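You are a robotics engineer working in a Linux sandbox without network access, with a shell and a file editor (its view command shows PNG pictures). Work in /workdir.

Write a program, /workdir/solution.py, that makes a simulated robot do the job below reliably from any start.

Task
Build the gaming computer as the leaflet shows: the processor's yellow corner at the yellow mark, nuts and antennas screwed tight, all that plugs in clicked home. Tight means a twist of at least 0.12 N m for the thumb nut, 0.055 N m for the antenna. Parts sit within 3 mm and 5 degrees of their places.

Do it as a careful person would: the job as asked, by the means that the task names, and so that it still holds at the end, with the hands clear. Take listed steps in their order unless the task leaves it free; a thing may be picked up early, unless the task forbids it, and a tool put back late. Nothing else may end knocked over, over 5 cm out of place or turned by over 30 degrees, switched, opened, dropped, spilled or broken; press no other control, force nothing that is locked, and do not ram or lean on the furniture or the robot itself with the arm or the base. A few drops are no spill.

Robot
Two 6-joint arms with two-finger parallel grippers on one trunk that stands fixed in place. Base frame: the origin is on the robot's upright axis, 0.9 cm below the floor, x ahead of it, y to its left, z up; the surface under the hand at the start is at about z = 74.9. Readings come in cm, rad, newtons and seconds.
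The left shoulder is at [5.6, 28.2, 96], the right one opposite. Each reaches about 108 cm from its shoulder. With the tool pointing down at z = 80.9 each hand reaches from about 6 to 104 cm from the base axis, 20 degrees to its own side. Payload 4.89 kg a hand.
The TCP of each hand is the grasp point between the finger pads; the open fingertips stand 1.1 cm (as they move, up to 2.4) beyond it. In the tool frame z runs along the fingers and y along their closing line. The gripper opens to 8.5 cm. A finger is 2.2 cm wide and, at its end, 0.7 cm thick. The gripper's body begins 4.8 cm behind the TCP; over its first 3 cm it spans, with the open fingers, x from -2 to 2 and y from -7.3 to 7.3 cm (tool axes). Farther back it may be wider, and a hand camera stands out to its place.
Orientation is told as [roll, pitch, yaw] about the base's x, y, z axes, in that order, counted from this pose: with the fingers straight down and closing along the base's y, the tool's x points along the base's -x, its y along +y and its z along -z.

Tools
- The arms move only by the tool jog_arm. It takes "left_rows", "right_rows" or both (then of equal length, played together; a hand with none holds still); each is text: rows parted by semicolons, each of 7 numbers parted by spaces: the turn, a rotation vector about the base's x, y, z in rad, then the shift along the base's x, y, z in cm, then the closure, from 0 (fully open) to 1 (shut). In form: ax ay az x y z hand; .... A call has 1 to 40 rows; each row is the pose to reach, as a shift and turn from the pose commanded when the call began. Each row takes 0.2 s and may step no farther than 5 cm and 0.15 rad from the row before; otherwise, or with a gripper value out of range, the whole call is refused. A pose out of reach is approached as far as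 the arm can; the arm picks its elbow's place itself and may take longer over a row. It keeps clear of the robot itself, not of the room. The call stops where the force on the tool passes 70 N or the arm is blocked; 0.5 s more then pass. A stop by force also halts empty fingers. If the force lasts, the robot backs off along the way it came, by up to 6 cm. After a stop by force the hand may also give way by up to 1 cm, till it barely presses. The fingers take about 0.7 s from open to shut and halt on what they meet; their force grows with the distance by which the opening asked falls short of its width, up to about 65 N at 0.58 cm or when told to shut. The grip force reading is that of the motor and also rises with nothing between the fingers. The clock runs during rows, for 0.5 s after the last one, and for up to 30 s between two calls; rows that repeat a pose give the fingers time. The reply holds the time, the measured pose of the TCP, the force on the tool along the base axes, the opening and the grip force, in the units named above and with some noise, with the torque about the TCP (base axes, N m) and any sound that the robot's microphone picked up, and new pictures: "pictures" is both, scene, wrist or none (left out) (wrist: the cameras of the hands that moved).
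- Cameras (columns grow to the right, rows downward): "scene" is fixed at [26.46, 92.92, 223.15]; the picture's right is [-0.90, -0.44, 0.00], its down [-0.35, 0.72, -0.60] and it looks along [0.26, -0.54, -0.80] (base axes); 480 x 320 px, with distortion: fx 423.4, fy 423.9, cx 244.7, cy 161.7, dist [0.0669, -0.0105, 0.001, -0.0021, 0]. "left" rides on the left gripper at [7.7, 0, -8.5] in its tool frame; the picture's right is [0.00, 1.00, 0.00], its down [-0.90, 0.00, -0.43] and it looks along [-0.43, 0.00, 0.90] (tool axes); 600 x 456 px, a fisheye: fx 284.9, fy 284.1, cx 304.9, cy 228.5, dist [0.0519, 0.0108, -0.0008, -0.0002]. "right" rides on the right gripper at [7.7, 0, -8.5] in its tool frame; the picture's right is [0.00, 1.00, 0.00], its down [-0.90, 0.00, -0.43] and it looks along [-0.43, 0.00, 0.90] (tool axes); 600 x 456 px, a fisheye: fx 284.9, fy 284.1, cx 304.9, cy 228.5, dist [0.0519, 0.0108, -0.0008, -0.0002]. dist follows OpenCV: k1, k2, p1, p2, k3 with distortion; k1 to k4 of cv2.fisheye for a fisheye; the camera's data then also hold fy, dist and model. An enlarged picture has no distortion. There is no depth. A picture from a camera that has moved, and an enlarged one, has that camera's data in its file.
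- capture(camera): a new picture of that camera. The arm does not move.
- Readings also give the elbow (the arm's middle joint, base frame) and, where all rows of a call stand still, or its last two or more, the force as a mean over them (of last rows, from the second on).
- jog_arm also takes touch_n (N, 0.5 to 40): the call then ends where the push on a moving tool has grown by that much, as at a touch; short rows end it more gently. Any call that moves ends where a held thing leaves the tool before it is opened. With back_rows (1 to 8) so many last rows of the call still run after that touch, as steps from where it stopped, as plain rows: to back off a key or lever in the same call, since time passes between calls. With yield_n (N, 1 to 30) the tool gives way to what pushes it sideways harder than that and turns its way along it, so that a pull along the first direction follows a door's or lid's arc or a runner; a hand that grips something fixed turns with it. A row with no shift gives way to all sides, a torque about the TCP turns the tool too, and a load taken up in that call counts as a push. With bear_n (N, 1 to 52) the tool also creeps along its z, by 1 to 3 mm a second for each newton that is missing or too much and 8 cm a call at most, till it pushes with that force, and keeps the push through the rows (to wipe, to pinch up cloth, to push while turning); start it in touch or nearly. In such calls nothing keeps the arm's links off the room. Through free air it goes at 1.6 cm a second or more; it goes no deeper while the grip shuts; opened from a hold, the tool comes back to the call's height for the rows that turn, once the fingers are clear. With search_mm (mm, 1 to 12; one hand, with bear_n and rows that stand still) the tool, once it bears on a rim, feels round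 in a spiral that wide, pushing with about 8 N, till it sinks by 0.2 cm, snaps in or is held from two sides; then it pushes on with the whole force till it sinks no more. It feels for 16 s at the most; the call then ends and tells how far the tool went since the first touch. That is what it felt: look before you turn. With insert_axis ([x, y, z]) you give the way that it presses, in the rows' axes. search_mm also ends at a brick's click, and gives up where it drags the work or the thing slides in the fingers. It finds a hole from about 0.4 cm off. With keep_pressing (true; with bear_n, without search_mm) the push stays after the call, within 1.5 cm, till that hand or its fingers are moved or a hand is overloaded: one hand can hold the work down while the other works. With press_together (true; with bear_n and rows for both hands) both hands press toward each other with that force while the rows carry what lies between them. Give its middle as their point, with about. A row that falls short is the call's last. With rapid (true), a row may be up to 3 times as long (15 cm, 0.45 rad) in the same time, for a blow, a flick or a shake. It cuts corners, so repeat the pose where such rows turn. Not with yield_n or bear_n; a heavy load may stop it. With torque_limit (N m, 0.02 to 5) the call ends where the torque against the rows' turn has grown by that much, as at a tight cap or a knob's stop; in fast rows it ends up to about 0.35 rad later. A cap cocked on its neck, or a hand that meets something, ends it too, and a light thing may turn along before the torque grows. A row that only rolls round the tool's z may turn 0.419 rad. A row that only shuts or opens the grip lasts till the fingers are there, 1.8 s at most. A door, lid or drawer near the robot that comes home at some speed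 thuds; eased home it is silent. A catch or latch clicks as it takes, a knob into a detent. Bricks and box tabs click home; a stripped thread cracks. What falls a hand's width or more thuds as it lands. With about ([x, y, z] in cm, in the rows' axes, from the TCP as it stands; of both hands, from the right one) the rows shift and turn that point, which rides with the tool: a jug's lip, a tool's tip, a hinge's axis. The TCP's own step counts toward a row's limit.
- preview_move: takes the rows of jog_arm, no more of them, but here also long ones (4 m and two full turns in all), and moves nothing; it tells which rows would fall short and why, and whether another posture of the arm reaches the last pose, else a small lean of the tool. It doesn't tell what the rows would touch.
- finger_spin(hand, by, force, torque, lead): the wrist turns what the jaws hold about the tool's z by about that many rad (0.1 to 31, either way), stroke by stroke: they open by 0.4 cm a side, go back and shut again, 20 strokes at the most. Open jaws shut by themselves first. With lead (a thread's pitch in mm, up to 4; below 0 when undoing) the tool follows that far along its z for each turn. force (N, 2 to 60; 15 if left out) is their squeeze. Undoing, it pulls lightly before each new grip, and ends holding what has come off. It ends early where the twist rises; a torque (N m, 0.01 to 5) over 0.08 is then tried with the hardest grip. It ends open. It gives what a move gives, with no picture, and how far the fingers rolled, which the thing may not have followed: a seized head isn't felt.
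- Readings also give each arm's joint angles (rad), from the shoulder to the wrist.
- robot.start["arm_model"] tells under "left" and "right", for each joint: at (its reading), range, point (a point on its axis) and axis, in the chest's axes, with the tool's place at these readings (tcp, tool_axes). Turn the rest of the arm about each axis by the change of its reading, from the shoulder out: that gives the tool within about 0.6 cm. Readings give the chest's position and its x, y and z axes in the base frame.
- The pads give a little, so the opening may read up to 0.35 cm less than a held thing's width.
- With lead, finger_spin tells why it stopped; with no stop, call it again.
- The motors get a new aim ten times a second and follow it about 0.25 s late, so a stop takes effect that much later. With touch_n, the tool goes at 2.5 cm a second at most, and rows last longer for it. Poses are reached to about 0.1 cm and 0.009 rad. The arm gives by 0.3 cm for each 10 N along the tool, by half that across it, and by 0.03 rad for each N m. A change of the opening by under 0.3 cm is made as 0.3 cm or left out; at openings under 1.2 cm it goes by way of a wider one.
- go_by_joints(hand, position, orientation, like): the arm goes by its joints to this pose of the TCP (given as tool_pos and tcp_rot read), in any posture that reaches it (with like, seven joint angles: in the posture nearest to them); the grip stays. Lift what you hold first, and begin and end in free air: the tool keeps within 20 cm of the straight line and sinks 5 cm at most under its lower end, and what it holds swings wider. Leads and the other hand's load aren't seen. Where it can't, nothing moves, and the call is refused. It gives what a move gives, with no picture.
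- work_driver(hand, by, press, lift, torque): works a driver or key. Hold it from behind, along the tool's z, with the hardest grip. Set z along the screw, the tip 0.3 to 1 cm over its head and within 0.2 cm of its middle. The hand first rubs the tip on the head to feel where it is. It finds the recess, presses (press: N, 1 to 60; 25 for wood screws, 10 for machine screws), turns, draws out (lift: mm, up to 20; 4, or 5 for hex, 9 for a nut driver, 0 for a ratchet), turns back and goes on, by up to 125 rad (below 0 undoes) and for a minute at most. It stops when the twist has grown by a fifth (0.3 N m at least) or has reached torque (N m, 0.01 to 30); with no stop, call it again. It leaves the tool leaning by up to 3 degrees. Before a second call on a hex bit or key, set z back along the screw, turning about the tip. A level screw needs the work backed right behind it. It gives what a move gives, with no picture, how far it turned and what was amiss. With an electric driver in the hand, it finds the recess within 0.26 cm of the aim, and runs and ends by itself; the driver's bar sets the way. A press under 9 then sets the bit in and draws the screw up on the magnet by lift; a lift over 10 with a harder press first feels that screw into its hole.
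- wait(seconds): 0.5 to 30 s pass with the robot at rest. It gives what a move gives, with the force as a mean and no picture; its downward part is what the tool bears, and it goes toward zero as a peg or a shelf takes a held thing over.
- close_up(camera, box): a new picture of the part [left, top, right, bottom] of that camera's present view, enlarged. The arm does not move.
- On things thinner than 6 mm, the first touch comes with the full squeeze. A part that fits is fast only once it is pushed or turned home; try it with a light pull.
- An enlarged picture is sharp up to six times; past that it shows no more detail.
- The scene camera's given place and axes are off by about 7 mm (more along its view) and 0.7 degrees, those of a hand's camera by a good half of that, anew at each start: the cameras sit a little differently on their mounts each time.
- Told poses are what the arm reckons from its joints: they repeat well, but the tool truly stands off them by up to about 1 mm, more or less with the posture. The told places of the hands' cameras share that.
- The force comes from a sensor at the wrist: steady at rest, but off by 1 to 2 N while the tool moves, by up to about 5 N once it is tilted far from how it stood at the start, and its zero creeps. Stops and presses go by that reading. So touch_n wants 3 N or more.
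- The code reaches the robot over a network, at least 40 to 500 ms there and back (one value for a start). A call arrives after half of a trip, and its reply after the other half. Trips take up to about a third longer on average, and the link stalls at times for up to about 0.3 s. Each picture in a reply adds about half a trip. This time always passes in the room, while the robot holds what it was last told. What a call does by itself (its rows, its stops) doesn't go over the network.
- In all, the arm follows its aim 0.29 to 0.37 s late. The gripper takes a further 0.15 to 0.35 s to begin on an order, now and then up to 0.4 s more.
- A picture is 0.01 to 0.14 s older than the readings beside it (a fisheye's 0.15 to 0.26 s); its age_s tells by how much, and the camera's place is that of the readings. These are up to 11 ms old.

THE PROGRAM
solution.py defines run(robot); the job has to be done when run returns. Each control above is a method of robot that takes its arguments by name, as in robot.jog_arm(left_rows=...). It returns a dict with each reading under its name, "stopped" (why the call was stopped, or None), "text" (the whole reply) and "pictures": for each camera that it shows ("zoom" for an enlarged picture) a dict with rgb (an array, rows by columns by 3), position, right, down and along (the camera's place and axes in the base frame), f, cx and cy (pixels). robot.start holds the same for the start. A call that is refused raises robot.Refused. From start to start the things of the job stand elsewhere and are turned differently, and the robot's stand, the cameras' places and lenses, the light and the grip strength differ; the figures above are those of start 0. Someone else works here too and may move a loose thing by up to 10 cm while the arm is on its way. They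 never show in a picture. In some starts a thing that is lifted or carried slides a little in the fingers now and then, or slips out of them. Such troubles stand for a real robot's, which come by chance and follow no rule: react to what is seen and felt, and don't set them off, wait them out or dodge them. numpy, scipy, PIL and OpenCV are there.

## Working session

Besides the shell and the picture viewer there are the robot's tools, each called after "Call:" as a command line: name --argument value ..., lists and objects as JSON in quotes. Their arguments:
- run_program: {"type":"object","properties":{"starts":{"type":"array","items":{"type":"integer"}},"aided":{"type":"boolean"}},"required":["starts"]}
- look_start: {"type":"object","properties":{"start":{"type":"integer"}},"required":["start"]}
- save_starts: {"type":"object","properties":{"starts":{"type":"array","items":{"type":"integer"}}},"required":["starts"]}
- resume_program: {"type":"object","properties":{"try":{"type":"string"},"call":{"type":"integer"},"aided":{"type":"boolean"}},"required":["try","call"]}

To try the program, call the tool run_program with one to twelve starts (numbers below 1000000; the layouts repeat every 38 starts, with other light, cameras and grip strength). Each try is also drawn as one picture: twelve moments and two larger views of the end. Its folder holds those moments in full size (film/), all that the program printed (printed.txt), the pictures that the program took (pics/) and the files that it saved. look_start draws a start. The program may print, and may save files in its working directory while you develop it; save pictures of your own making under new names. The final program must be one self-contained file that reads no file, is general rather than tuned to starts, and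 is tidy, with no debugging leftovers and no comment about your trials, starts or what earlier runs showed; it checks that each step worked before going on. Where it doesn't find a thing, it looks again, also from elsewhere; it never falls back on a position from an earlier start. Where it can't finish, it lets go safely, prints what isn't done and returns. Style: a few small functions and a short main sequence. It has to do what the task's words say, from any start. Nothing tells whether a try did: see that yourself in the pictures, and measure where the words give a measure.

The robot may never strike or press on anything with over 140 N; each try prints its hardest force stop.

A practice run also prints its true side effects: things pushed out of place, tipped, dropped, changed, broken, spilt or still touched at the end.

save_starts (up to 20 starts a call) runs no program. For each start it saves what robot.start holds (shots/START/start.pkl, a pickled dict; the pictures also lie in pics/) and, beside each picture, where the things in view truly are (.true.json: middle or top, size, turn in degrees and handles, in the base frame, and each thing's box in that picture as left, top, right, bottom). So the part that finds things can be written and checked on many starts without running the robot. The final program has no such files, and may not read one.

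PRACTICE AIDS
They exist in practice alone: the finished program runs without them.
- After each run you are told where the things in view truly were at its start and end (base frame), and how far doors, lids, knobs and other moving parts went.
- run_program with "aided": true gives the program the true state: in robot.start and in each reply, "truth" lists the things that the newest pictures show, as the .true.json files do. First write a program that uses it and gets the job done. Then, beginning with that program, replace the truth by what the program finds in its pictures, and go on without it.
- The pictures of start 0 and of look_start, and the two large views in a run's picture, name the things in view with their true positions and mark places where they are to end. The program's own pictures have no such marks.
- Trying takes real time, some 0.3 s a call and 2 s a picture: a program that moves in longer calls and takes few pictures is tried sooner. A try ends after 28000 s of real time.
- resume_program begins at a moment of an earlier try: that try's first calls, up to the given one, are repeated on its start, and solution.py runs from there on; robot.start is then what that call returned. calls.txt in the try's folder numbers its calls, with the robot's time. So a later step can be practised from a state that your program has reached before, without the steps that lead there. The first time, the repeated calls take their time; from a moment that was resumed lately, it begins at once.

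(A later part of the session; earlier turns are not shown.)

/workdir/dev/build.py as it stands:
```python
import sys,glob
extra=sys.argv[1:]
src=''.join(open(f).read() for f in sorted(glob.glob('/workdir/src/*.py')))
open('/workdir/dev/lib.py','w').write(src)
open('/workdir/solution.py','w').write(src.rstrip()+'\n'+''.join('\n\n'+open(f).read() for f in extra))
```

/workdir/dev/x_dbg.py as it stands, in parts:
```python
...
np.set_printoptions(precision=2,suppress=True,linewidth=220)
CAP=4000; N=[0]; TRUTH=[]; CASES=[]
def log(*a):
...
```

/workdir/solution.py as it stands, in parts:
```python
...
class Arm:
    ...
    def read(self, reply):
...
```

```bash
cd /workdir; cat src/j_skills.py
```

```text
# ------------------------------------------------------------------------------------------------------ skills

STIFF = 0.05


def hover(bench, arm, tool):
    """Goes to where the hand and its load are clear of all that may stand under a pose."""
    bench.park(bench.other(arm))
    low = corners(carry(tool @ arm.hold, arm.load.shape.solids) if arm.load else carry(tool, gripper(arm.opening)))
    bench.travel(arm, arm.above(tool, max(bench.frame.pose[2, 3] + 12 - low[:, 2].min(), 7)))


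def approach(bench, arm, part, grip):
    """Looks at a part twice on the way to just above a grip."""
    arm.opening = grip.width + SLACK
    hover(bench, arm, part.pose @ grip.tool)
    tilt = 0.002 if part.holder else 0.02
    far = bench.look(arm, corners(part.solids), 2)
    watch(bench, [far], part, [0.2, 0.2, 0.03, tilt, tilt, 0.02])
    tool = part.pose @ grip.tool
    up = unit(Z - tool[:3, 1] * tool[2, 1])
    depth = part.top - corners(carry(tool, gripper(arm.opening)[:4]))[:, 2].min()
    bench.travel(arm, arm.above(pose(depth * up) @ tool, 2))
    near = bench.look(arm, corners(part.solids))
    watch(bench, [near], part, [0.06, 0.06, 0.04, tilt, tilt, 0.01])
    check_way(bench, [far, near], part)
    arm.line(pose((depth + 0.4) * up) @ part.pose @ grip.tool)


def enter(arm, part, grip):
    """Goes from just outside a grip into it; where the bite is small, until the fingertips touch."""
    goal, shallow = part.pose @ grip.tool, grip.bite < 0.5
    arm.line(goal @ pose(0.2 * shallow * Z), step=0.1 if shallow else 0.4, touch_n=4)
    if gap(arm.tool, goal)[0] > 0.3:
        raise Trouble("the fingers met something on the way to it")


def close_on(arm, part, grip):
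    enter(arm, part, grip)
    arm.jaws(grip.width - 0.25 if grip.bite < 0.5 else 0)
    if not arm.holds(grip):
        arm.jaws(max(grip.width, arm.width) + SLACK)
        raise Trouble("the jaws did not get it")
    part.holder, arm.load, arm.grip, arm.hold = arm, part, grip, inv(arm.tool) @ part.pose
    arm.hold[1, 3] -= apply(arm.hold, grip.tool[:3, 3])[1]


def lift(arm, part, grip):
    try:
        close_on(arm, part, grip)
    finally:
        arm.shift(3 * Z, step=0.6)


def set_down(bench, arm, part, place):
    hover(bench, arm, place @ inv(arm.hold))
    watch_load(bench, arm)
    bench.travel(arm, pose(Z) @ place @ inv(arm.hold))
    arm.shift(-1.3 * Z, step=0.1, touch_n=4)
    if (part.pose - place)[2, 3] > 0.35:
        arm.shift(2 * Z)
        raise Trouble("something lies where it was to be set down")
    arm.let_go(None)
    arm.shift(3 * Z, step=0.8)


def lay_down(bench, arm):
    """Lowers the held part onto the freest spot, however it lies in the fingers, and lets go."""
    points = bench.scattered(6)
    tools, columns = pose(points + 20 * Z) @ DOWN, carry(pose(points), box(-1, 1, -1, 1, 0, 12)[None])
    room = clearance(columns, bench.obstacles(arm.load, *bench.trays)[1:], 15)
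    bench.park(bench.other(arm))
    bench.travel(arm, tools[(room * (arm.spare(tools) > 0)).argmax()])
    arm.shift(-20 * Z, step=0.6, touch_n=4)
    arm.let_go(None)
    arm.shift(8 * Z, step=0.8)


def hand_over(bench, giver, part, grip, place):
    taker = bench.other(giver)
    taker.opening = grip.width + SLACK
    bench.park(taker)
    bench.travel(giver, place @ inv(giver.hold))
    watch_load(bench, giver)
    bench.travel(taker, part.pose @ grip.tool @ pose(-7 * Z))
    watch(bench, [bench.look(taker, corners(part.solids))], part, [0.15, 0.15, 0.15, 0.01, 0.01, 0.01])
    outside = part.pose @ grip.tool @ pose(-6 * Z)
    taker.line(outside)
    try:
        close_on(taker, part, grip)
    except Trouble:
        taker.line(outside)
        raise
    giver.let_go(taker)
    giver.line(giver.aim @ pose(-7 * Z), step=1)


def reach_down(bench, arm, thing, opening, tools):
    """Goes to the first of the poses by which a thing is to be slid; returns them, moved to where it is seen."""
    arm.opening, planned = opening, thing.pose
    hover(bench, arm, tools[0])
    watch(bench, [bench.look(arm, corners(thing.solids), 2)], thing, [0.2, 0.2, 0, 0, 0, 0.02], least=0.35)
    tools = thing.pose @ inv(planned) @ tools
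    bench.travel(arm, arm.above(tools[0], 3))
    if arm.line(tools[0], step=0.4, touch_n=4) and gap(arm.tool, tools[0])[0] > 0.25:
        arm.line(arm.above(arm.aim, 4))
        raise Trouble("the fingers met something on the way to it")
    thing.holder, thing.lost = None, True
    for tray in bench.trays:
        if clearance(thing.solids[None], tray.solids, 1)[0] < 1:
            tray.lost = tray.jostled = True
    return tools


def pull(bench, arm, part, tools, place):
    """Slides a part to a place under the fingertips, which bear on it lightly."""
    tools = reach_down(bench, arm, part, 0, tools)
    weight = 6 + min(part.setbacks, 5) + arm.force[2]
    try:
        arm.shift((part.centre[2] - part.top - 0.3) * Z, step=0.06, touch_n=3)
        touching = arm.tool
        arm.press(weight)
        if gap(arm.tool, touching)[0] > 0.5:
            raise Trouble("it gave way under the fingertips")
        arm.bear(tools[1:] @ inv(tools[0]) @ arm.aim, weight)
        part.pose = place
    finally:
        arm.shift(1.5 * Z, step=0.5, rest=2)
        arm.aim = arm.tool
        arm.line(arm.above(arm.aim, 4))
    watch(bench, [bench.look(arm, corners(part.solids), 2)], part, [0.2, 0.2, 0.1, 0.02, 0.02, 0.03], least=0.35)
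    part.lost = True


def shove(bench, arm, thing, opening, tools, place):
    """Slides a thing to a place, pinched between jaws that come open."""
    tools = reach_down(bench, arm, thing, opening, tools)
    arm.jaws(0)
    if not arm.jog(tools[1:], touch_n=15):
        bench.move(thing, place)
    arm.jaws(opening)
    arm.line(arm.above(arm.aim, 4))


def drag(bench, arm, part, tray, *how):
    """Pulls a tray away from a part, which may go along if it leans on it, or back to its place."""
    part.lost = not part.fast
    shove(bench, arm, tray, *how)


def line_up(bench, arm, part, turn):
    """Brings the held part just over the mouth of its seat; a little aside, if it keeps missing that."""
    def over(height):
        return pose((part.kind.mouth + height) * Z) @ part.home @ turn @ inv(arm.hold)

    hover(bench, arm, over(0))
    watch_frame(bench, arm, 0.25)
    seen = watch_load(bench, arm)
    bench.travel(arm, arm.above(over(0), 1.5))
    view = bench.look(arm, corners(part.solids), 2.5)
    watch_frame(bench, arm, 0.06, view)
    if part.base is not bench.frame:
        watch(bench, [view], part.base, [0.07, 0.07, 0, 0, 0, 0.005], least=0)
    score, place = in_grip(bench, arm, view, part.pose, 0.05)
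    if score < min(seen - 0.25, 0.4):
        raise Trouble("it has slid in the fingers")
    bench.move(part, place if score > 0.45 else part.pose)
    arm.line(over(0.8), rest=2)
    arm.aim = arm.tool
    arm.line(pose(0.15 * (part.tries > 1) * unit(RANDOM.normal(size=3) * [1, 1, 0])) @ over(0.4))


def push_in(arm, part):
    """Pushes the held part into its seat, and home if the grip bears that; tells whether it may be let go.

    A tall part that hasn't clicked may stand beside its seat and would topple, so it is given a second try."""
    clicks, kind, light = arm.clicks, part.kind, float(np.clip(5 + arm.force[2], 3, 10))
    arm.press(light)
    if arm.clicks == clicks and part.offset[1] > kind.mouth - 0.3:
        arm.press(light, circling=0.42 if part.tries else 0.28)
    if arm.clicks == clicks:
        arm.press(22 if kind.clicks else 9)
    height = part.offset[1]
    for force in (37, 52) if kind.clicks and height < kind.rests + 0.15 else ():
        if arm.clicks == clicks and force < 1.3 * arm.squeeze and part.offset[1] > -0.15:
            arm.press(force)
    arm.ease_off()
    doubtful = kind.clicks and part.size[2] > 3 and not part.tries
    return arm.clicks > clicks or height < kind.rests + min(0.03 * part.tries, 0.12) and not doubtful


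def mount(bench, arm, part, turn):
    """Puts the held part into its seat."""
    line_up(bench, arm, part, turn)
    clicks, went_in = arm.clicks, push_in(arm, part)
    part.tries += 1
    if not went_in:
        arm.shift(2.5 * Z, step=0.6)
        raise Trouble("it does not go into its seat")
    arm.let_go(bench.frame)
    part.pose, part.fast = part.home @ turn, part.kind.clicks and arm.clicks > clicks
    inspect(bench, arm, part)


def inspect(bench, arm, part):
    """Lifts the hand off a part and, unless that has clicked home, sees whether it is in its seat."""
    depth = part.top - corners(arm.body[:4])[:, 2].min()
    arm.shift((max(depth, 0) + 0.6) * Z, step=0.8)
    arm.line(arm.above(arm.aim, 1.5))
    if part.fast and part.kind.clicks:
        return
    view = bench.look(arm, corners(part.solids), 3)
    watch_frame(bench, arm, 0.2, view)
    seat = part.pose
    watch(bench, [view], part, [0.08, 0.08, 0.2, 0.025, 0.025, 0.015])
    if not part.seated:
        raise Trouble("it does not sit right")
    part.pose = seat
    check_way(bench, [view], part)
    if not part.kind.clicks and not part.kind.torque:
        part.fast = True


def press_home(bench, part):
    """Presses on a part in its seat with the shut fingertips; unless it clicks, it is left to be mounted anew."""
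    tips = pokes([part.size[2] * Z])
    costs = {arm: grip_costs(arm, tips, part.home[None], bench.obstacles(part))[0] for arm in bench.arms}
    arm = min(costs, key=lambda each: costs[each].min())
    if np.isinf(costs[arm].min()):
        raise Trouble("no finger reaches its top")
    tool, clicks, arm.opening = tips.tool[costs[arm].argmin()], arm.clicks, 0
    hover(bench, arm, part.home @ tool)
    watch_frame(bench, arm, 0.2)
    bench.travel(arm, pose(Z) @ part.home @ tool)
    for force in (20, 36, 52):
        if arm.clicks == clicks:
            arm.press(force)
    for _ in range(3):
        if arm.clicks == clicks and 45 < arm.force[2] < 64:
            arm.shift(-0.35 * Z, step=0.05, rest=4)
    arm.ease_off()
    part.fast = arm.clicks > clicks
    inspect(bench, arm, part)
    if not part.fast:
        part.holder = None


def widest_sweep(bench, part):
    """The arm, the first grip and the angle of the best clockwise stroke about a part on its stud."""
    grips, options = grips_of(part)[grips_of(part).mounts], []
    for arm in bench.arms:
        costs = worst = grip_costs(arm, grips, part.pose @ part.turns, bench.obstacles(part))
        for steps in range(1, 14):
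            worst = np.maximum(worst, np.roll(costs, steps, 0))
            turn, grip = np.unravel_index(worst.argmin(), worst.shape)
            first = replace(grips[grip], tool=part.turns[turn] @ grips.tool[grip])
            options.append((worst.min() + 25 / steps + part.whim(), arm, first, steps * 2 * np.pi / len(part.turns)))
    cost, *sweep = min(options, key=lambda option: option[0])
    if np.isinf(cost):
        raise Trouble("no hand has the room to turn it")
    return sweep


def stroke(arm, part, grip, sweep, squeeze, gently):
    """Turns a part through one stroke and goes back with open jaws; returns the most twist that it bore at rest.

    A stop by torque turns the part back a little and may be a false alarm, so it only counts as stiff. A gentle
    stroke goes step by step instead, till the twist is well over tight."""
    angles = np.arange(0, min(sweep, 0.8), 0.06) if gently else np.linspace(0, sweep, int(sweep / 0.12) + 2)
    tools, axis, limit = part.pose @ yawed(-angles) @ grip.tool, part.pose[:3, 3], 1.7 * part.kind.torque + 0.08
    idle, lowered = arm.twist(axis), pose(-0.08 * Z) @ tools
    arm.jaws(grip.width - squeeze)
    if not arm.holds(grip):
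        raise Trouble("the jaws did not get it")
    stopped = not gently and arm.jog([*lowered[1:], lowered[-1], lowered[-1]], torque_limit=limit)
    twists = [arm.twist(axis)]
    while gently and len(twists) < len(tools) and twists[-1] < idle + limit:
        arm.jog([lowered[len(twists)]] * 2)
        twists.append(arm.twist(axis))
    arm.jaws(grip.width + SLACK)
    borne = twists[::-1] - np.linspace(arm.twist(axis), idle, len(twists))
    arm.jog([*tools[gap(tools, arm.tool)[1].argmin()::-1], tools[0]])
    return STIFF if stopped else np.minimum(borne[1:], borne[:-1]).max(initial=borne[0])


def tight(twists, torque):
    """Whether the last two strokes bore well over this twist or, as in a weak grip, most of them just over it."""
    over = np.array(twists[-10:]) > torque + 0.02
    return min(twists[-2:]) > 1.4 * torque + 0.04 or over[-1] and over.sum() > 5


def screw_tight(bench, part):
    """Turns a part down its stud, and more gently with an ever firmer grip once it gets stiff."""
    part.pose = pose(0.15 * Z) @ part.home
    arm, grip, sweep = widest_sweep(bench, part)
    arm.opening, squeeze, twists = grip.width + SLACK, 0.33, [0]
    hover(bench, arm, part.pose @ grip.tool)
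    watch_frame(bench, arm, 0.25)
    bench.travel(arm, pose((grip.bite + 0.8) * Z) @ part.pose @ grip.tool)
    try:
        enter(arm, part, grip)
        while not tight(twists, part.kind.torque):
            if len(twists) > 20 + 70 / sweep:
                raise Trouble("it does not get tight")
            gently = twists[-1] >= STIFF or len(twists) % 6 == 0
            twists.append(stroke(arm, part, grip, sweep, squeeze, gently))
            squeeze += 0.06 * (twists[-1] >= STIFF or len(twists) * sweep > 60)
    finally:
        arm.opening = grip.width + SLACK
        inspect(bench, arm, part)
    part.fast = True
```

```bash
cd /workdir; cat dev/brief.py
```

```text
import sys,re,os,itertools
# one line per part: plans, presses, offsets, troubles
V=os.environ.get('V')
for run in sys.argv[1:]:
    print('##',run); out=[]; t=''
    def flush():
        s=' '.join(out)
        for _ in range(2): s=re.sub(r'( [^0-9-].{3,60}?)\1{1,}(?= )',r'\1…',s)
        if s: print(s)
    for l in open(run+'/log.txt'):
        l=l.strip()
        if l.startswith('====='): flush(); w=l.split(); out=[w[-2][:5]+' '+w[-1]+':']
        elif l.startswith('plan'): w=l.split(); z=re.search(r'z \[(.*?)\]',l); out.append('%s-%s'%(w[1][0].upper(),w[2][:5])+(z.group(1).split()[2] if z and V else ''))
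        elif l.startswith('aside') and V: w=l.split(); out.append('A('+w[1].split('/')[-1]+' '+w[2].split('/')[-1]+')')
        elif l.startswith('sharpen'): out.append('S%d'%(100*max(float(x) for x in re.findall(r'/(-?[\d.]+)',l))) if V else 'S')
        elif l.startswith('height') and V: out.append('h'+l.split()[2])
        elif l.startswith('offset') and V: out.append('o'+l[7:l.index(']')+1])
        elif l.startswith('stroke') and V: out.append('%d'%(100*float(l.split()[1]))+l[-1]*(l[-1] in 'g!'))
        elif re.match('TROUBLE|CRASH',l): out.append('**'+(l.split()[1] if V else '')+' '.join(l.split()[-3:])+';')
        elif re.match(r'\d+ \d+s',l):
            t=l.split()[1]; m=re.search(r'bear_n=(\d+)',l)
            if m and V: out.append('p'+m.group(1))
            m=re.search(r"heard': '(\w+)",l)
            if m: out.append(m.group(1).upper())
            if 'leant' in l: out.append('LEANT')
    out.append(t); flush()
```

```bash
cd /workdir; sed -i 's/CAP=4000/CAP=5500/' dev/x_dbg.py; python dev/build.py dev/x_dbg.py; python -c "import ast;ast.parse(open('solution.py').read())"; wc solution.py
```

```text
  2195  13859 111310 solution.py
```

Call:
run_program --starts '[131,119,89,120,128,134,139,160,170,173,169,157]' --aided true

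```text
start 131: the program ran to its end; ended at 2598 s after 1095 calls; force stops 0; side effects: none; picture: runs/035_start131/film.png
truly, at the start (base frame, cm): computer frame middle [81.6, 6.9, 75.4], turned -158.0 degrees; processor middle [64.3, 39.9, 74.6], turned -77.0 degrees; cooler middle [70.7, 30.3, 75.3], turned -77.0 degrees; thumb nut middle [69.2, 42.9, 75.7], turned -77.0 degrees; cooler fan middle [81.4, 35.9, 74.3], turned -77.0 degrees; antenna middle [81.1, 45.7, 77.7], turned -77.0 degrees; thumb nut middle [70.2, 38.8, 75.7], turned -77.0 degrees; cooler fan middle [82.9, 29.7, 74.3], turned -77.0 degrees; antenna middle [82.0, 41.5, 77.7], turned -77.0 degrees; small heat sink middle [75.6, 42.3, 74.3], turned -77.0 degrees; memory stick middle [83.5, -21.2, 75.5], turned -73.0 degrees; memory stick middle [84.7, -24.8, 75.5], turned -73.0 degrees; power module middle [82.6, -37.0, 75.3], turned -73.0 degrees; sound card middle [86.0, -35.9, 76.0], turned -73.0 degrees; graphics card middle [108.5, -27.9, 74.4], turned 84.0 degrees; purple drive middle [89.4, -34.4, 78.3], turned -73.0 degrees
truly, at the end (base frame, cm): computer frame middle [81.2, 7.1, 75.4], turned -157.0 degrees; processor middle [89.2, 6.8, 75.6], turned -157.0 degrees; cooler middle [89.3, 6.9, 77.5], turned -157.0 degrees; thumb nut middle [84.9, 5.0, 78.5], turned -129.0 degrees; cooler fan middle [88.3, 9.3, 79.6], turned -158.0 degrees; antenna middle [93.4, 14.3, 80.7], turned -30.0 degrees; thumb nut middle [93.5, 8.6, 78.5], turned 102.0 degrees; cooler fan middle [90.3, 4.6, 79.6], turned -157.0 degrees; antenna middle [97.2, 5.2, 80.7], turned -105.0 degrees; small heat sink middle [86.7, 14.5, 76.0], turned -157.0 degrees; memory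 stick middle [81.4, 4.5, 77.0], turned -157.0 degrees; memory stick middle [79.0, 3.5, 77.0], turned -157.0 degrees; power module middle [77.1, 11.3, 76.7], turned -157.0 degrees; sound card middle [75.7, 13.7, 77.5], turned -158.0 degrees; graphics card middle [85.1, 17.8, 78.3], turned -157.0 degrees; purple drive middle [70.6, 4.1, 79.6], turned -157.0 degrees
Trying the second memory stick again: the left arm has no free way
Trying the graphics card again: it has slid in the fingers
The computer is built.

start 119: the program ran to its end; ended at 2604 s after 1397 calls; force stops 0; side effects: none; picture: runs/035_start119/film.png
truly, at the start (base frame, cm): computer frame middle [81.8, 3.2, 75.3], turned 177.0 degrees; processor middle [71.9, 46.4, 74.5], turned -93.0 degrees; cooler middle [75.5, 34.7, 75.2], turned -93.0 degrees; thumb nut middle [77.7, 48.0, 75.6], turned -93.0 degrees; cooler fan middle [88.1, 37.2, 74.2], turned -93.0 degrees; antenna middle [90.6, 47.3, 77.8], turned -93.0 degrees; thumb nut middle [77.5, 43.5, 75.6], turned -93.0 degrees; cooler fan middle [87.7, 30.5, 74.2], turned -93.0 degrees; antenna middle [90.4, 42.8, 77.8], turned -93.0 degrees; small heat sink middle [84.1, 45.4, 74.2], turned -93.0 degrees; memory stick middle [80.0, -15.8, 75.4], turned -89.0 degrees; memory stick middle [80.1, -19.8, 75.4], turned -89.0 degrees; power module middle [74.4, -31.6, 75.2], turned -89.0 degrees; sound card middle [78.2, -31.5, 76.0], turned -89.0 degrees; graphics card middle [93.8, -22.6, 76.9], turned -89.0 degrees; purple drive middle [82.2, -30.9, 78.4], turned -89.0 degrees
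truly, at the end (base frame, cm): computer frame middle [81.4, 3.2, 75.3], turned 176.0 degrees; processor middle [88.9, -0.8, 75.6], turned 176.0 degrees; cooler middle [88.9, -0.8, 77.5], turned 176.0 degrees; thumb nut middle [83.9, -0.5, 78.6], turned 131.0 degrees; cooler fan middle [89.1, 2.0, 79.7], turned 176.0 degrees; antenna middle [96.4, 4.3, 81.0], turned 10.0 degrees; thumb nut middle [93.9, -1.2, 78.5], turned 16.0 degrees; cooler fan middle [88.7, -3.5, 79.7], turned 176.0 degrees; antenna middle [95.7, -6.2, 81.0], turned -5.0 degrees; small heat sink middle [90.1, 7.6, 76.0], turned 176.0 degrees; memory stick middle [80.4, 0.7, 77.0], turned 176.0 degrees; memory stick middle [77.6, 0.9, 77.0], turned 176.0 degrees; power module middle [79.6, 9.1, 76.7], turned 177.0 degrees; sound card middle [79.4, 12.0, 77.6], turned 176.0 degrees; graphics card middle [90.2, 11.5, 78.4], turned 176.0 degrees; purple drive middle [70.0, 5.4, 79.8], turned 176.0 degrees
Trying the graphics card again: it does not go into its seat
The computer is built.

start 89: the program ran to its end; ended at 2488 s after 1035 calls; force stops 0; side effects: none; picture: runs/035_start89/film.png
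truly, at the start (base frame, cm): computer frame middle [83.2, -11.9, 76.9], turned -82.0 degrees; processor middle [73.3, 30.7, 76.0], turned -97.0 degrees; cooler middle [76.1, 18.8, 76.7], turned -97.0 degrees; thumb nut middle [79.2, 32.0, 77.2], turned -97.0 degrees; cooler fan middle [88.8, 20.6, 75.7], turned -97.0 degrees; antenna middle [92.0, 30.4, 79.3], turned -97.0 degrees; thumb nut middle [78.7, 27.5, 77.2], turned -97.0 degrees; cooler fan middle [88.0, 13.9, 75.7], turned -97.0 degrees; antenna middle [91.5, 25.9, 79.3], turned -97.0 degrees; small heat sink middle [85.4, 29.0, 75.7], turned -97.0 degrees; memory stick middle [74.6, -34.9, 77.0], turned -89.0 degrees; memory stick middle [74.6, -38.9, 77.0], turned -89.0 degrees; power module middle [68.8, -50.6, 76.7], turned -89.0 degrees; sound card middle [72.6, -50.5, 77.5], turned -89.0 degrees; graphics card middle [100.5, -45.3, 75.8], turned -98.0 degrees; purple drive middle [76.5, -50.0, 79.9], turned -89.0 degrees
truly, at the end (base frame, cm): computer frame middle [83.1, -11.9, 76.9], turned -82.0 degrees; processor middle [85.6, -3.8, 77.1], turned -82.0 degrees; cooler middle [85.5, -3.7, 79.1], turned -82.0 degrees; thumb nut middle [86.3, -8.7, 80.1], turned 55.0 degrees; cooler fan middle [82.8, -4.1, 81.2], turned -82.0 degrees; antenna middle [79.1, 2.5, 82.5], turned 141.0 degrees; thumb nut middle [84.9, 1.2, 80.1], turned -122.0 degrees; cooler fan middle [88.2, -3.3, 81.2], turned -82.0 degrees; antenna middle [89.4, 4.0, 82.5], turned -174.0 degrees; small heat sink middle [77.1, -4.3, 77.5], turned -82.0 degrees; memory stick middle [85.8, -12.4, 78.5], turned -82.0 degrees; memory stick middle [86.2, -15.1, 78.5], turned -82.0 degrees; power module middle [77.8, -14.9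, 78.3], turned -82.0 degrees; sound card middle [74.9, -15.7, 79.0], turned -82.0 degrees; graphics card middle [73.3, -5.0, 80.0], turned -82.0 degrees; purple drive middle [83.4, -23.5, 81.3], turned -82.0 degrees
The computer is built.

start 120: the program ran to its end; ended at 3180 s after 1450 calls; force stops 0; side effects: none; picture: runs/035_start120/film.png
truly, at the start (base frame, cm): computer frame middle [87.7, 15.9, 75.6], turned -155.0 degrees; processor middle [72.6, 50.5, 74.8], turned -80.0 degrees; cooler middle [78.3, 40.5, 75.5], turned -80.0 degrees; thumb nut middle [77.6, 53.2, 75.9], turned -80.0 degrees; cooler fan middle [89.4, 45.5, 74.5], turned -80.0 degrees; antenna middle [89.7, 55.3, 77.9], turned -80.0 degrees; thumb nut middle [78.3, 49.1, 75.9], turned -80.0 degrees; cooler fan middle [90.5, 39.2, 74.5], turned -80.0 degrees; antenna middle [90.4, 51.1, 77.9], turned -80.0 degrees; small heat sink middle [84.0, 52.2, 74.5], turned -80.0 degrees; memory stick middle [88.4, -10.3, 75.7], turned -74.0 degrees; memory stick middle [89.4, -13.9, 75.7], turned -74.0 degrees; power module middle [86.9, -26.0, 75.5], turned -74.0 degrees; sound card middle [90.4, -25.1, 76.2], turned -74.0 degrees; graphics card middle [106.5, -8.0, 75.2], turned -74.0 degrees; purple drive middle [93.9, -23.6, 78.5], turned -74.0 degrees
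truly, at the end (base frame, cm): computer frame middle [87.5, 15.9, 75.6], turned -156.0 degrees; processor middle [95.5, 15.8, 75.8], turned -156.0 degrees; cooler middle [95.6, 15.9, 77.7], turned -156.0 degrees; thumb nut middle [91.2, 13.8, 78.7], turned 135.0 degrees; cooler fan middle [94.5, 18.2, 79.8], turned -156.0 degrees; antenna middle [99.6, 23.3, 80.9], turned 112.0 degrees; thumb nut middle [99.8, 17.7, 78.7], turned 26.0 degrees; cooler fan middle [96.6, 13.5, 79.8], turned -156.0 degrees; antenna middle [103.6, 14.3, 80.9], turned 150.0 degrees; small heat sink middle [92.8, 23.4, 76.2], turned -156.0 degrees; memory stick middle [87.8, 13.3, 77.2], turned -156.0 degrees; memory stick middle [85.4, 12.2, 77.2], turned -156.0 degrees; power module middle [83.3, 20.0, 76.9], turned -156.0 degrees; sound card middle [81.9, 22.3, 77.7], turned -156.0 degrees; graphics card middle [91.2, 26.7, 78.5], turned -156.0 degrees; purple drive middle [77.0, 12.6, 79.9], turned -156.0 degrees
Trying the processor again: the jaws did not get it
Trying the sound card again: the sound card is not where it was
Trying the sound card again: the sound card is not where it was
Trying the sound card again: the left arm has no free way
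Trying the sound card again: the left arm has no free way
Trying the sound card again: it has slid in the fingers
Trying the sound card again: it slipped out of the fingers
Trying the first antenna again: the first antenna is not where it was
The computer is built.

start 128: the program ran to its end; ended at 2849 s after 1087 calls; force stops 0; side effects: none; picture: runs/035_start128/film.png
truly, at the start (base frame, cm): computer frame middle [78.6, 25.3, 75.6], turned 0.0 degrees; processor middle [63.1, 61.2, 74.8], turned -82.0 degrees; cooler middle [68.5, 51.2, 75.5], turned -82.0 degrees; thumb nut middle [68.2, 63.7, 75.9], turned -82.0 degrees; cooler fan middle [79.6, 55.7, 74.5], turned -82.0 degrees; antenna middle [80.1, 65.4, 77.9], turned -82.0 degrees; thumb nut middle [68.8, 59.6, 75.9], turned -82.0 degrees; cooler fan middle [80.4, 49.5, 74.5], turned -82.0 degrees; antenna middle [80.7, 61.2, 77.9], turned -82.0 degrees; small heat sink middle [74.4, 62.5, 74.5], turned -82.0 degrees; memory stick middle [81.3, -1.4, 75.7], turned -77.0 degrees; memory stick middle [82.1, -5.0, 75.7], turned -77.0 degrees; power module middle [79.1, -16.8, 75.5], turned -77.0 degrees; sound card middle [82.5, -16.1, 76.2], turned -77.0 degrees; graphics card middle [101.4, -0.4, 74.6], turned 106.0 degrees; purple drive middle [86.0, -14.8, 78.5], turned -77.0 degrees
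truly, at the end (base frame, cm): computer frame middle [78.5, 25.1, 75.6], turned 0.0 degrees; processor middle [71.3, 28.5, 75.8], turned 0.0 degrees; cooler middle [71.1, 28.4, 77.7], turned 0.0 degrees; thumb nut middle [75.9, 28.5, 78.6], turned 65.0 degrees; cooler fan middle [71.1, 25.8, 79.7], turned 0.0 degrees; antenna middle [64.6, 23.3, 80.9], turned -79.0 degrees; thumb nut middle [66.6, 28.5, 78.6], turned -63.0 degrees; cooler fan middle [71.1, 30.9, 79.7], turned 90.0 degrees; antenna middle [64.5, 33.0, 80.9], turned -80.0 degrees; small heat sink middle [70.6, 20.5, 76.2], turned 0.0 degrees; memory stick middle [79.2, 27.6, 77.2], turned 0.0 degrees; memory stick middle [81.8, 27.6, 77.2], turned 0.0 degrees; power module middle [80.5, 19.8, 76.9], turned 0.0 degrees; sound card middle [80.9, 17.1, 77.7], turned 0.0 degrees; graphics card middle [70.8, 16.9, 78.5], turned 0.0 degrees; purple drive middle [89.2, 23.9, 79.8], turned 0.0 degrees
Trying the processor again: it slipped out of the fingers
Trying the processor again: it slipped out of the fingers
Trying the first fan again: the first fan is not where it was
Trying the first memory stick again: the right arm has no free way
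Trying the first memory stick again: the right arm was stopped on its way: it fell short
Trying the second memory stick again: the right arm was stopped on its way: it fell short
Trying the second memory stick again: the right arm has no free way
Trying the second memory stick again: the right arm has no free way
Trying the second memory stick again: the right arm has no free way
Trying the second memory stick again: the frame is not to be seen
Trying the sound card again: it has slid in the fingers
The computer is built.

start 134: the program ran to its end; ended at 2507 s after 1082 calls; force stops 0; side effects: none; picture: runs/035_start134/film.png
truly, at the start (base frame, cm): computer frame middle [77.6, -4.2, 77.0], turned 17.0 degrees; processor middle [66.1, 39.8, 76.1], turned -87.0 degrees; cooler middle [70.8, 29.3, 76.8], turned -87.0 degrees; thumb nut middle [71.4, 42.1, 77.2], turned -87.0 degrees; cooler fan middle [82.4, 33.1, 75.8], turned -87.0 degrees; antenna middle [83.7, 42.8, 79.2], turned -87.0 degrees; thumb nut middle [71.7, 37.8, 77.2], turned -87.0 degrees; cooler fan middle [82.8, 26.7, 75.8], turned -87.0 degrees; antenna middle [83.9, 38.6, 79.2], turned -87.0 degrees; small heat sink middle [77.7, 40.4, 75.8], turned -87.0 degrees; memory stick middle [74.5, -23.5, 77.0], turned -97.0 degrees; memory stick middle [74.1, -27.2, 77.0], turned -97.0 degrees; power module middle [67.1, -37.5, 76.8], turned -97.0 degrees; sound card middle [70.7, -37.9, 77.5], turned -97.0 degrees; graphics card middle [93.7, -34.5, 75.9], turned -106.0 degrees; purple drive middle [74.5, -37.9, 79.9], turned -97.0 degrees
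truly, at the end (base frame, cm): computer frame middle [77.5, -4.0, 77.0], turned 16.0 degrees; processor middle [69.5, -2.8, 77.1], turned 16.0 degrees; cooler middle [69.4, -2.9, 79.0], turned 16.0 degrees; thumb nut middle [74.0, -1.5, 80.0], turned -107.0 degrees; cooler fan middle [70.1, -5.4, 81.1], turned 16.0 degrees; antenna middle [64.4, -9.8, 82.3], turned -146.0 degrees; thumb nut middle [64.9, -4.1, 80.0], turned 140.0 degrees; cooler fan middle [68.7, -0.4, 81.1], turned 16.0 degrees; antenna middle [61.6, -0.2, 82.3], turned -146.0 degrees; small heat sink middle [71.1, -10.8, 77.6], turned 16.0 degrees; memory stick middle [77.5, -1.5, 78.5], turned 16.0 degrees; memory stick middle [80.0, -0.7, 78.5], turned 16.0 degrees; power module middle [81.0, -8.7, 78.3], turned 17.0 degrees; sound card middle [82.1, -11.2, 79.0], turned 16.0 degrees; graphics card middle [72.3, -14.3, 79.9], turned 16.0 degrees; purple drive middle [88.3, -2.3, 81.2], turned 16.0 degrees
The computer is built.

start 139: the program ran to its end; ended at 2475 s after 925 calls; force stops 0; side effects: none; picture: runs/035_start139/film.png
truly, at the start (base frame, cm): computer frame middle [82.0, -16.1, 76.3], turned 77.0 degrees; processor middle [78.2, 25.9, 75.4], turned -102.0 degrees; cooler middle [80.0, 13.2, 76.1], turned -102.0 degrees; thumb nut middle [84.5, 26.7, 76.6], turned -102.0 degrees; cooler fan middle [93.6, 13.8, 75.0], turned -102.0 degrees; antenna middle [97.9, 23.8, 78.8], turned -102.0 degrees; thumb nut middle [83.5, 22.1, 76.6], turned -102.0 degrees; cooler fan middle [92.1, 6.8, 75.0], turned -102.0 degrees; antenna middle [96.9, 19.2, 78.8], turned -102.0 degrees; small heat sink middle [90.7, 23.0, 75.0], turned -102.0 degrees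; memory stick middle [70.1, -35.4, 76.4], turned -102.0 degrees; memory stick middle [69.2, -39.5, 76.4], turned -102.0 degrees; power module middle [60.5, -50.2, 76.1], turned -102.0 degrees; sound card middle [64.3, -51.0, 76.9], turned -102.0 degrees; graphics card middle [86.6, -53.9, 77.6], turned -85.0 degrees; purple drive middle [68.6, -51.4, 79.5], turned -102.0 degrees
truly, at the end (base frame, cm): computer frame middle [81.9, -15.9, 76.3], turned 76.0 degrees; cooler middle [76.3, -23.0, 78.6], turned 76.0 degrees; thumb nut middle [77.5, -17.8, 79.7], turned -177.0 degrees; cooler fan middle [79.1, -23.7, 80.9], turned -104.0 degrees; antenna middle [80.1, -31.6, 82.2], turned -116.0 degrees; thumb nut middle [75.0, -28.0, 79.6], turned 9.0 degrees; cooler fan middle [73.5, -22.4, 80.9], turned 77.0 degrees; antenna middle [69.5, -29.0, 82.2], turned -116.0 degrees; small heat sink middle [84.8, -25.8, 76.9], turned 76.0 degrees; memory stick middle [79.4, -14.4, 78.0], turned 76.0 degrees; memory stick middle [80.1, -11.6, 78.0], turned 76.0 degrees; power module middle [88.3, -15.1, 77.8], turned 76.0 degrees; sound card middle [91.4, -15.4, 78.6], turned 76.0 degrees; graphics card middle [88.8, -26.6, 79.5], turned 76.0 degrees; purple drive middle [86.2, -4.4, 81.0], turned 76.0 degrees; teal drive middle [89.7, -5.3, 81.0], turned 76.0 degrees
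Trying the processor again: the processor is not where it was
Trying the second fan again: it has slid in the fingers
The computer is built.

start 160: the program ran to its end; ended at 1935 s after 867 calls; force stops 0; side effects: none; picture: runs/035_start160/film.png
truly, at the start (base frame, cm): computer frame middle [76.7, -1.7, 76.5], turned -152.0 degrees; processor middle [74.4, 37.7, 75.6], turned -103.0 degrees; cooler middle [76.0, 26.1, 76.3], turned -103.0 degrees; thumb nut middle [80.2, 38.4, 76.7], turned -103.0 degrees; cooler fan middle [88.4, 26.6, 75.4], turned -103.0 degrees; antenna middle [92.4, 35.7, 78.8], turned -103.0 degrees; thumb nut middle [79.3, 34.2, 76.7], turned -103.0 degrees; cooler fan middle [87.0, 20.2, 75.4], turned -103.0 degrees; antenna middle [91.4, 31.5, 78.8], turned -103.0 degrees; small heat sink middle [85.8, 35.0, 75.4], turned -103.0 degrees; memory stick middle [71.7, -26.8, 76.6], turned -96.0 degrees; memory stick middle [71.3, -30.6, 76.6], turned -96.0 degrees; power module middle [64.5, -41.2, 76.3], turned -96.0 degrees; sound card middle [68.2, -41.6, 77.1], turned -96.0 degrees; graphics card middle [92.4, -37.3, 75.4], turned 84.0 degrees; purple drive middle [72.0, -41.4, 79.4], turned -96.0 degrees
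truly, at the end (base frame, cm): computer frame middle [76.6, -1.2, 76.5], turned -152.0 degrees; processor middle [84.7, -0.7, 76.7], turned -152.0 degrees; cooler middle [84.8, -0.6, 78.6], turned -152.0 degrees; thumb nut middle [80.5, -2.9, 79.6], turned 49.0 degrees; cooler fan middle [83.6, 1.8, 80.7], turned -152.0 degrees; antenna middle [88.3, 7.3, 81.9], turned 39.0 degrees; thumb nut middle [89.0, 1.5, 79.6], turned -56.0 degrees; cooler fan middle [86.0, -2.9, 80.7], turned -152.0 degrees; antenna middle [93.0, -1.6, 81.9], turned 69.0 degrees; small heat sink middle [81.5, 6.9, 77.1], turned -152.0 degrees; memory stick middle [77.0, -3.7, 78.0], turned -152.0 degrees; memory stick middle [74.7, -5.0, 78.0], turned -152.0 degrees; power module middle [72.1, 2.7, 77.8], turned -152.0 degrees; sound card middle [70.5, 5.0, 78.6], turned -152.0 degrees; graphics card middle [79.6, 10.1, 79.4], turned -152.0 degrees; purple drive middle [66.1, -5.2, 80.8], turned -152.0 degrees
The computer is built.

start 170: the program ran to its end; ended at 2587 s after 1122 calls; force stops 0; side effects: none; picture: runs/035_start170/film.png
truly, at the start (base frame, cm): computer frame middle [84.1, 1.2, 76.1], turned -141.0 degrees; processor middle [75.0, 39.7, 75.2], turned -88.0 degrees; cooler middle [79.9, 28.1, 75.9], turned -88.0 degrees; thumb nut middle [80.8, 42.0, 76.4], turned -88.0 degrees; cooler fan middle [92.6, 32.0, 74.9], turned -88.0 degrees; antenna middle [94.2, 42.6, 78.6], turned -88.0 degrees; thumb nut middle [81.0, 37.4, 76.4], turned -88.0 degrees; cooler fan middle [92.9, 25.0, 74.9], turned -88.0 degrees; antenna middle [94.4, 38.0, 78.6], turned -88.0 degrees; small heat sink middle [87.6, 40.0, 74.9], turned -88.0 degrees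; memory stick middle [82.5, -23.2, 76.2], turned -88.0 degrees; memory stick middle [82.7, -27.3, 76.2], turned -88.0 degrees; power module middle [77.0, -39.5, 75.9], turned -88.0 degrees; sound card middle [80.9, -39.4, 76.8], turned -88.0 degrees; graphics card middle [96.9, -30.0, 77.7], turned -88.0 degrees; purple drive middle [85.0, -38.7, 79.3], turned -88.0 degrees
truly, at the end (base frame, cm): computer frame middle [83.8, 1.4, 76.1], turned -140.0 degrees; processor middle [92.3, 3.7, 76.3], turned -140.0 degrees; cooler middle [92.3, 3.8, 78.4], turned -140.0 degrees; thumb nut middle [88.4, 0.4, 79.4], turned 112.0 degrees; cooler fan middle [90.5, 6.0, 80.6], turned -141.0 degrees; antenna middle [94.4, 12.8, 81.9], turned 21.0 degrees; thumb nut middle [96.3, 7.0, 79.4], turned -82.0 degrees; cooler fan middle [94.2, 1.6, 80.6], turned -141.0 degrees; antenna middle [101.3, 4.5, 81.9], turned 15.0 degrees; small heat sink middle [87.2, 11.0, 76.8], turned -141.0 degrees; memory stick middle [84.9, -1.2, 77.8], turned -140.0 degrees; memory stick middle [82.7, -3.0, 77.8], turned -140.0 degrees; power module middle [78.3, 4.6, 77.5], turned -140.0 degrees; sound card middle [76.0, 6.6, 78.4], turned -140.0 degrees; graphics card middle [84.5, 13.9, 79.3], turned -140.0 degrees; purple drive middle [73.7, -5.1, 80.7], turned -140.0 degrees
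Trying the processor again: it slipped out of the fingers
Trying the cooler again: it slipped out of the fingers
Trying the first memory stick again: the left arm has no free way
Trying the first memory stick again: the left arm has no free way
Trying the first memory stick again: the left arm was stopped on its way: it fell short
The computer is built.

start 173: the program ran to its end; ended at 2322 s after 1053 calls; force stops 0; side effects: none; picture: runs/035_start173/film.png
truly, at the start (base frame, cm): computer frame middle [89.0, -7.7, 76.7], turned 71.0 degrees; processor middle [81.1, 32.4, 75.9], turned -101.0 degrees; cooler middle [83.0, 21.2, 76.5], turned -101.0 degrees; thumb nut middle [86.7, 33.2, 77.0], turned -101.0 degrees; cooler fan middle [94.9, 22.0, 75.6], turned -101.0 degrees; antenna middle [98.5, 30.9, 79.0], turned -101.0 degrees; thumb nut middle [85.9, 29.1, 77.0], turned -101.0 degrees; cooler fan middle [93.7, 15.8, 75.6], turned -101.0 degrees; antenna middle [97.7, 26.8, 79.0], turned -101.0 degrees; small heat sink middle [92.2, 30.0, 75.6], turned -101.0 degrees; memory stick middle [75.3, -30.6, 76.8], turned -98.0 degrees; memory stick middle [74.8, -34.3, 76.8], turned -98.0 degrees; power module middle [67.8, -44.2, 76.5], turned -98.0 degrees; sound card middle [71.2, -44.7, 77.3], turned -98.0 degrees; graphics card middle [96.8, -38.0, 75.7], turned 97.0 degrees; purple drive middle [75.0, -44.7, 79.6], turned -98.0 degrees
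truly, at the end (base frame, cm): computer frame middle [88.8, -7.6, 76.7], turned 70.0 degrees; processor middle [83.2, -13.2, 76.9], turned 70.0 degrees; cooler middle [83.2, -13.3, 78.7], turned 70.0 degrees; thumb nut middle [84.7, -8.9, 79.7], turned 64.0 degrees; cooler fan middle [85.6, -14.2, 80.8], turned -109.0 degrees; antenna middle [85.7, -21.2, 81.9], turned 79.0 degrees; thumb nut middle [81.6, -17.5, 79.7], turned -64.0 degrees; cooler fan middle [80.8, -12.4, 80.8], turned -20.0 degrees; antenna middle [76.6, -17.9, 81.9], turned -11.0 degrees; small heat sink middle [90.4, -16.5, 77.3], turned 70.0 degrees; memory stick middle [86.7, -6.0, 78.2], turned 70.0 degrees; memory stick middle [87.6, -3.6, 78.2], turned 70.0 degrees; power module middle [94.5, -7.5, 78.0], turned 70.0 degrees; sound card middle [97.1, -8.0, 78.7], turned -110.0 degrees; graphics card middle [93.9, -17.6, 79.6], turned 70.0 degrees; purple drive middle [93.6, 2.1, 80.8], turned 70.0 degrees
The computer is built.

start 169: the program ran to its end; ended at 2469 s after 1229 calls; force stops 0; side effects: none; picture: runs/035_start169/film.png
truly, at the start (base frame, cm): computer frame middle [81.6, 6.9, 75.4], turned -158.0 degrees; processor middle [64.3, 39.9, 74.6], turned -77.0 degrees; cooler middle [70.7, 30.3, 75.3], turned -77.0 degrees; thumb nut middle [69.2, 42.9, 75.7], turned -77.0 degrees; cooler fan middle [81.4, 35.9, 74.3], turned -77.0 degrees; antenna middle [81.1, 45.7, 77.7], turned -77.0 degrees; thumb nut middle [70.2, 38.8, 75.7], turned -77.0 degrees; cooler fan middle [82.9, 29.7, 74.3], turned -77.0 degrees; antenna middle [82.0, 41.5, 77.7], turned -77.0 degrees; small heat sink middle [75.6, 42.3, 74.3], turned -77.0 degrees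; memory stick middle [83.5, -21.2, 75.5], turned -73.0 degrees; memory stick middle [84.7, -24.8, 75.5], turned -73.0 degrees; power module middle [82.6, -37.0, 75.3], turned -73.0 degrees; sound card middle [86.0, -35.9, 76.0], turned -73.0 degrees; graphics card middle [108.5, -27.9, 74.4], turned 84.0 degrees; purple drive middle [89.4, -34.4, 78.3], turned -73.0 degrees
truly, at the end (base frame, cm): computer frame middle [81.6, 6.9, 75.4], turned -158.0 degrees; processor middle [89.6, 6.6, 75.6], turned -158.0 degrees; cooler middle [89.7, 6.7, 77.5], turned -158.0 degrees; thumb nut middle [85.3, 4.8, 78.5], turned -127.0 degrees; cooler fan middle [88.7, 9.1, 79.6], turned -158.0 degrees; antenna middle [93.9, 14.0, 80.7], turned -106.0 degrees; thumb nut middle [94.0, 8.4, 78.5], turned 91.0 degrees; cooler fan middle [90.7, 4.3, 79.6], turned -158.0 degrees; antenna middle [97.6, 4.9, 80.7], turned -105.0 degrees; small heat sink middle [87.2, 14.3, 76.0], turned -157.0 degrees; memory stick middle [81.8, 4.4, 77.0], turned -158.0 degrees; memory stick middle [79.4, 3.4, 77.0], turned -158.0 degrees; power module middle [77.6, 11.2, 76.7], turned -157.0 degrees; sound card middle [76.2, 13.6, 77.5], turned -158.0 degrees; graphics card middle [85.6, 17.6, 78.3], turned -158.0 degrees; purple drive middle [71.0, 4.0, 79.6], turned -158.0 degrees
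Trying the first fan again: it has slid in the fingers
Trying the sound card again: it has slid in the fingers
The computer is built.

start 157: the program ran to its end; ended at 2235 s after 1173 calls; force stops 0; side effects: none; picture: runs/035_start157/film.png
truly, at the start (base frame, cm): computer frame middle [81.8, 3.2, 75.3], turned 177.0 degrees; processor middle [71.9, 46.4, 74.5], turned -93.0 degrees; cooler middle [75.5, 34.7, 75.2], turned -93.0 degrees; thumb nut middle [77.7, 48.0, 75.6], turned -93.0 degrees; cooler fan middle [88.1, 37.2, 74.2], turned -93.0 degrees; antenna middle [90.6, 47.3, 77.8], turned -93.0 degrees; thumb nut middle [77.5, 43.5, 75.6], turned -93.0 degrees; cooler fan middle [87.7, 30.5, 74.2], turned -93.0 degrees; antenna middle [90.4, 42.8, 77.8], turned -93.0 degrees; small heat sink middle [84.1, 45.4, 74.2], turned -93.0 degrees; memory stick middle [80.0, -15.8, 75.4], turned -89.0 degrees; memory stick middle [80.1, -19.8, 75.4], turned -89.0 degrees; power module middle [74.4, -31.6, 75.2], turned -89.0 degrees; sound card middle [78.2, -31.5, 76.0], turned -89.0 degrees; graphics card middle [93.8, -22.6, 76.9], turned -89.0 degrees; purple drive middle [82.2, -30.9, 78.4], turned -89.0 degrees
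truly, at the end (base frame, cm): computer frame middle [81.7, 3.2, 75.3], turned 176.0 degrees; processor middle [89.2, -0.8, 75.6], turned 176.0 degrees; cooler middle [89.2, -0.8, 77.5], turned 176.0 degrees; thumb nut middle [84.3, -0.6, 78.6], turned 121.0 degrees; cooler fan middle [89.4, 2.0, 79.7], turned 177.0 degrees; antenna middle [96.7, 4.3, 81.0], turned 10.0 degrees; thumb nut middle [94.2, -1.2, 78.5], turned 10.0 degrees; cooler fan middle [89.0, -3.5, 79.7], turned 176.0 degrees; antenna middle [96.1, -6.2, 81.0], turned 160.0 degrees; small heat sink middle [90.4, 7.6, 76.0], turned 176.0 degrees; memory stick middle [80.7, 0.7, 77.0], turned 177.0 degrees; memory stick middle [78.0, 0.8, 77.0], turned 176.0 degrees; power module middle [79.9, 9.1, 76.7], turned 177.0 degrees; sound card middle [79.6, 12.0, 77.5], turned 176.0 degrees; graphics card middle [90.5, 11.5, 78.4], turned 176.0 degrees; purple drive middle [70.3, 5.3, 79.8], turned 177.0 degrees
The computer is built.
```

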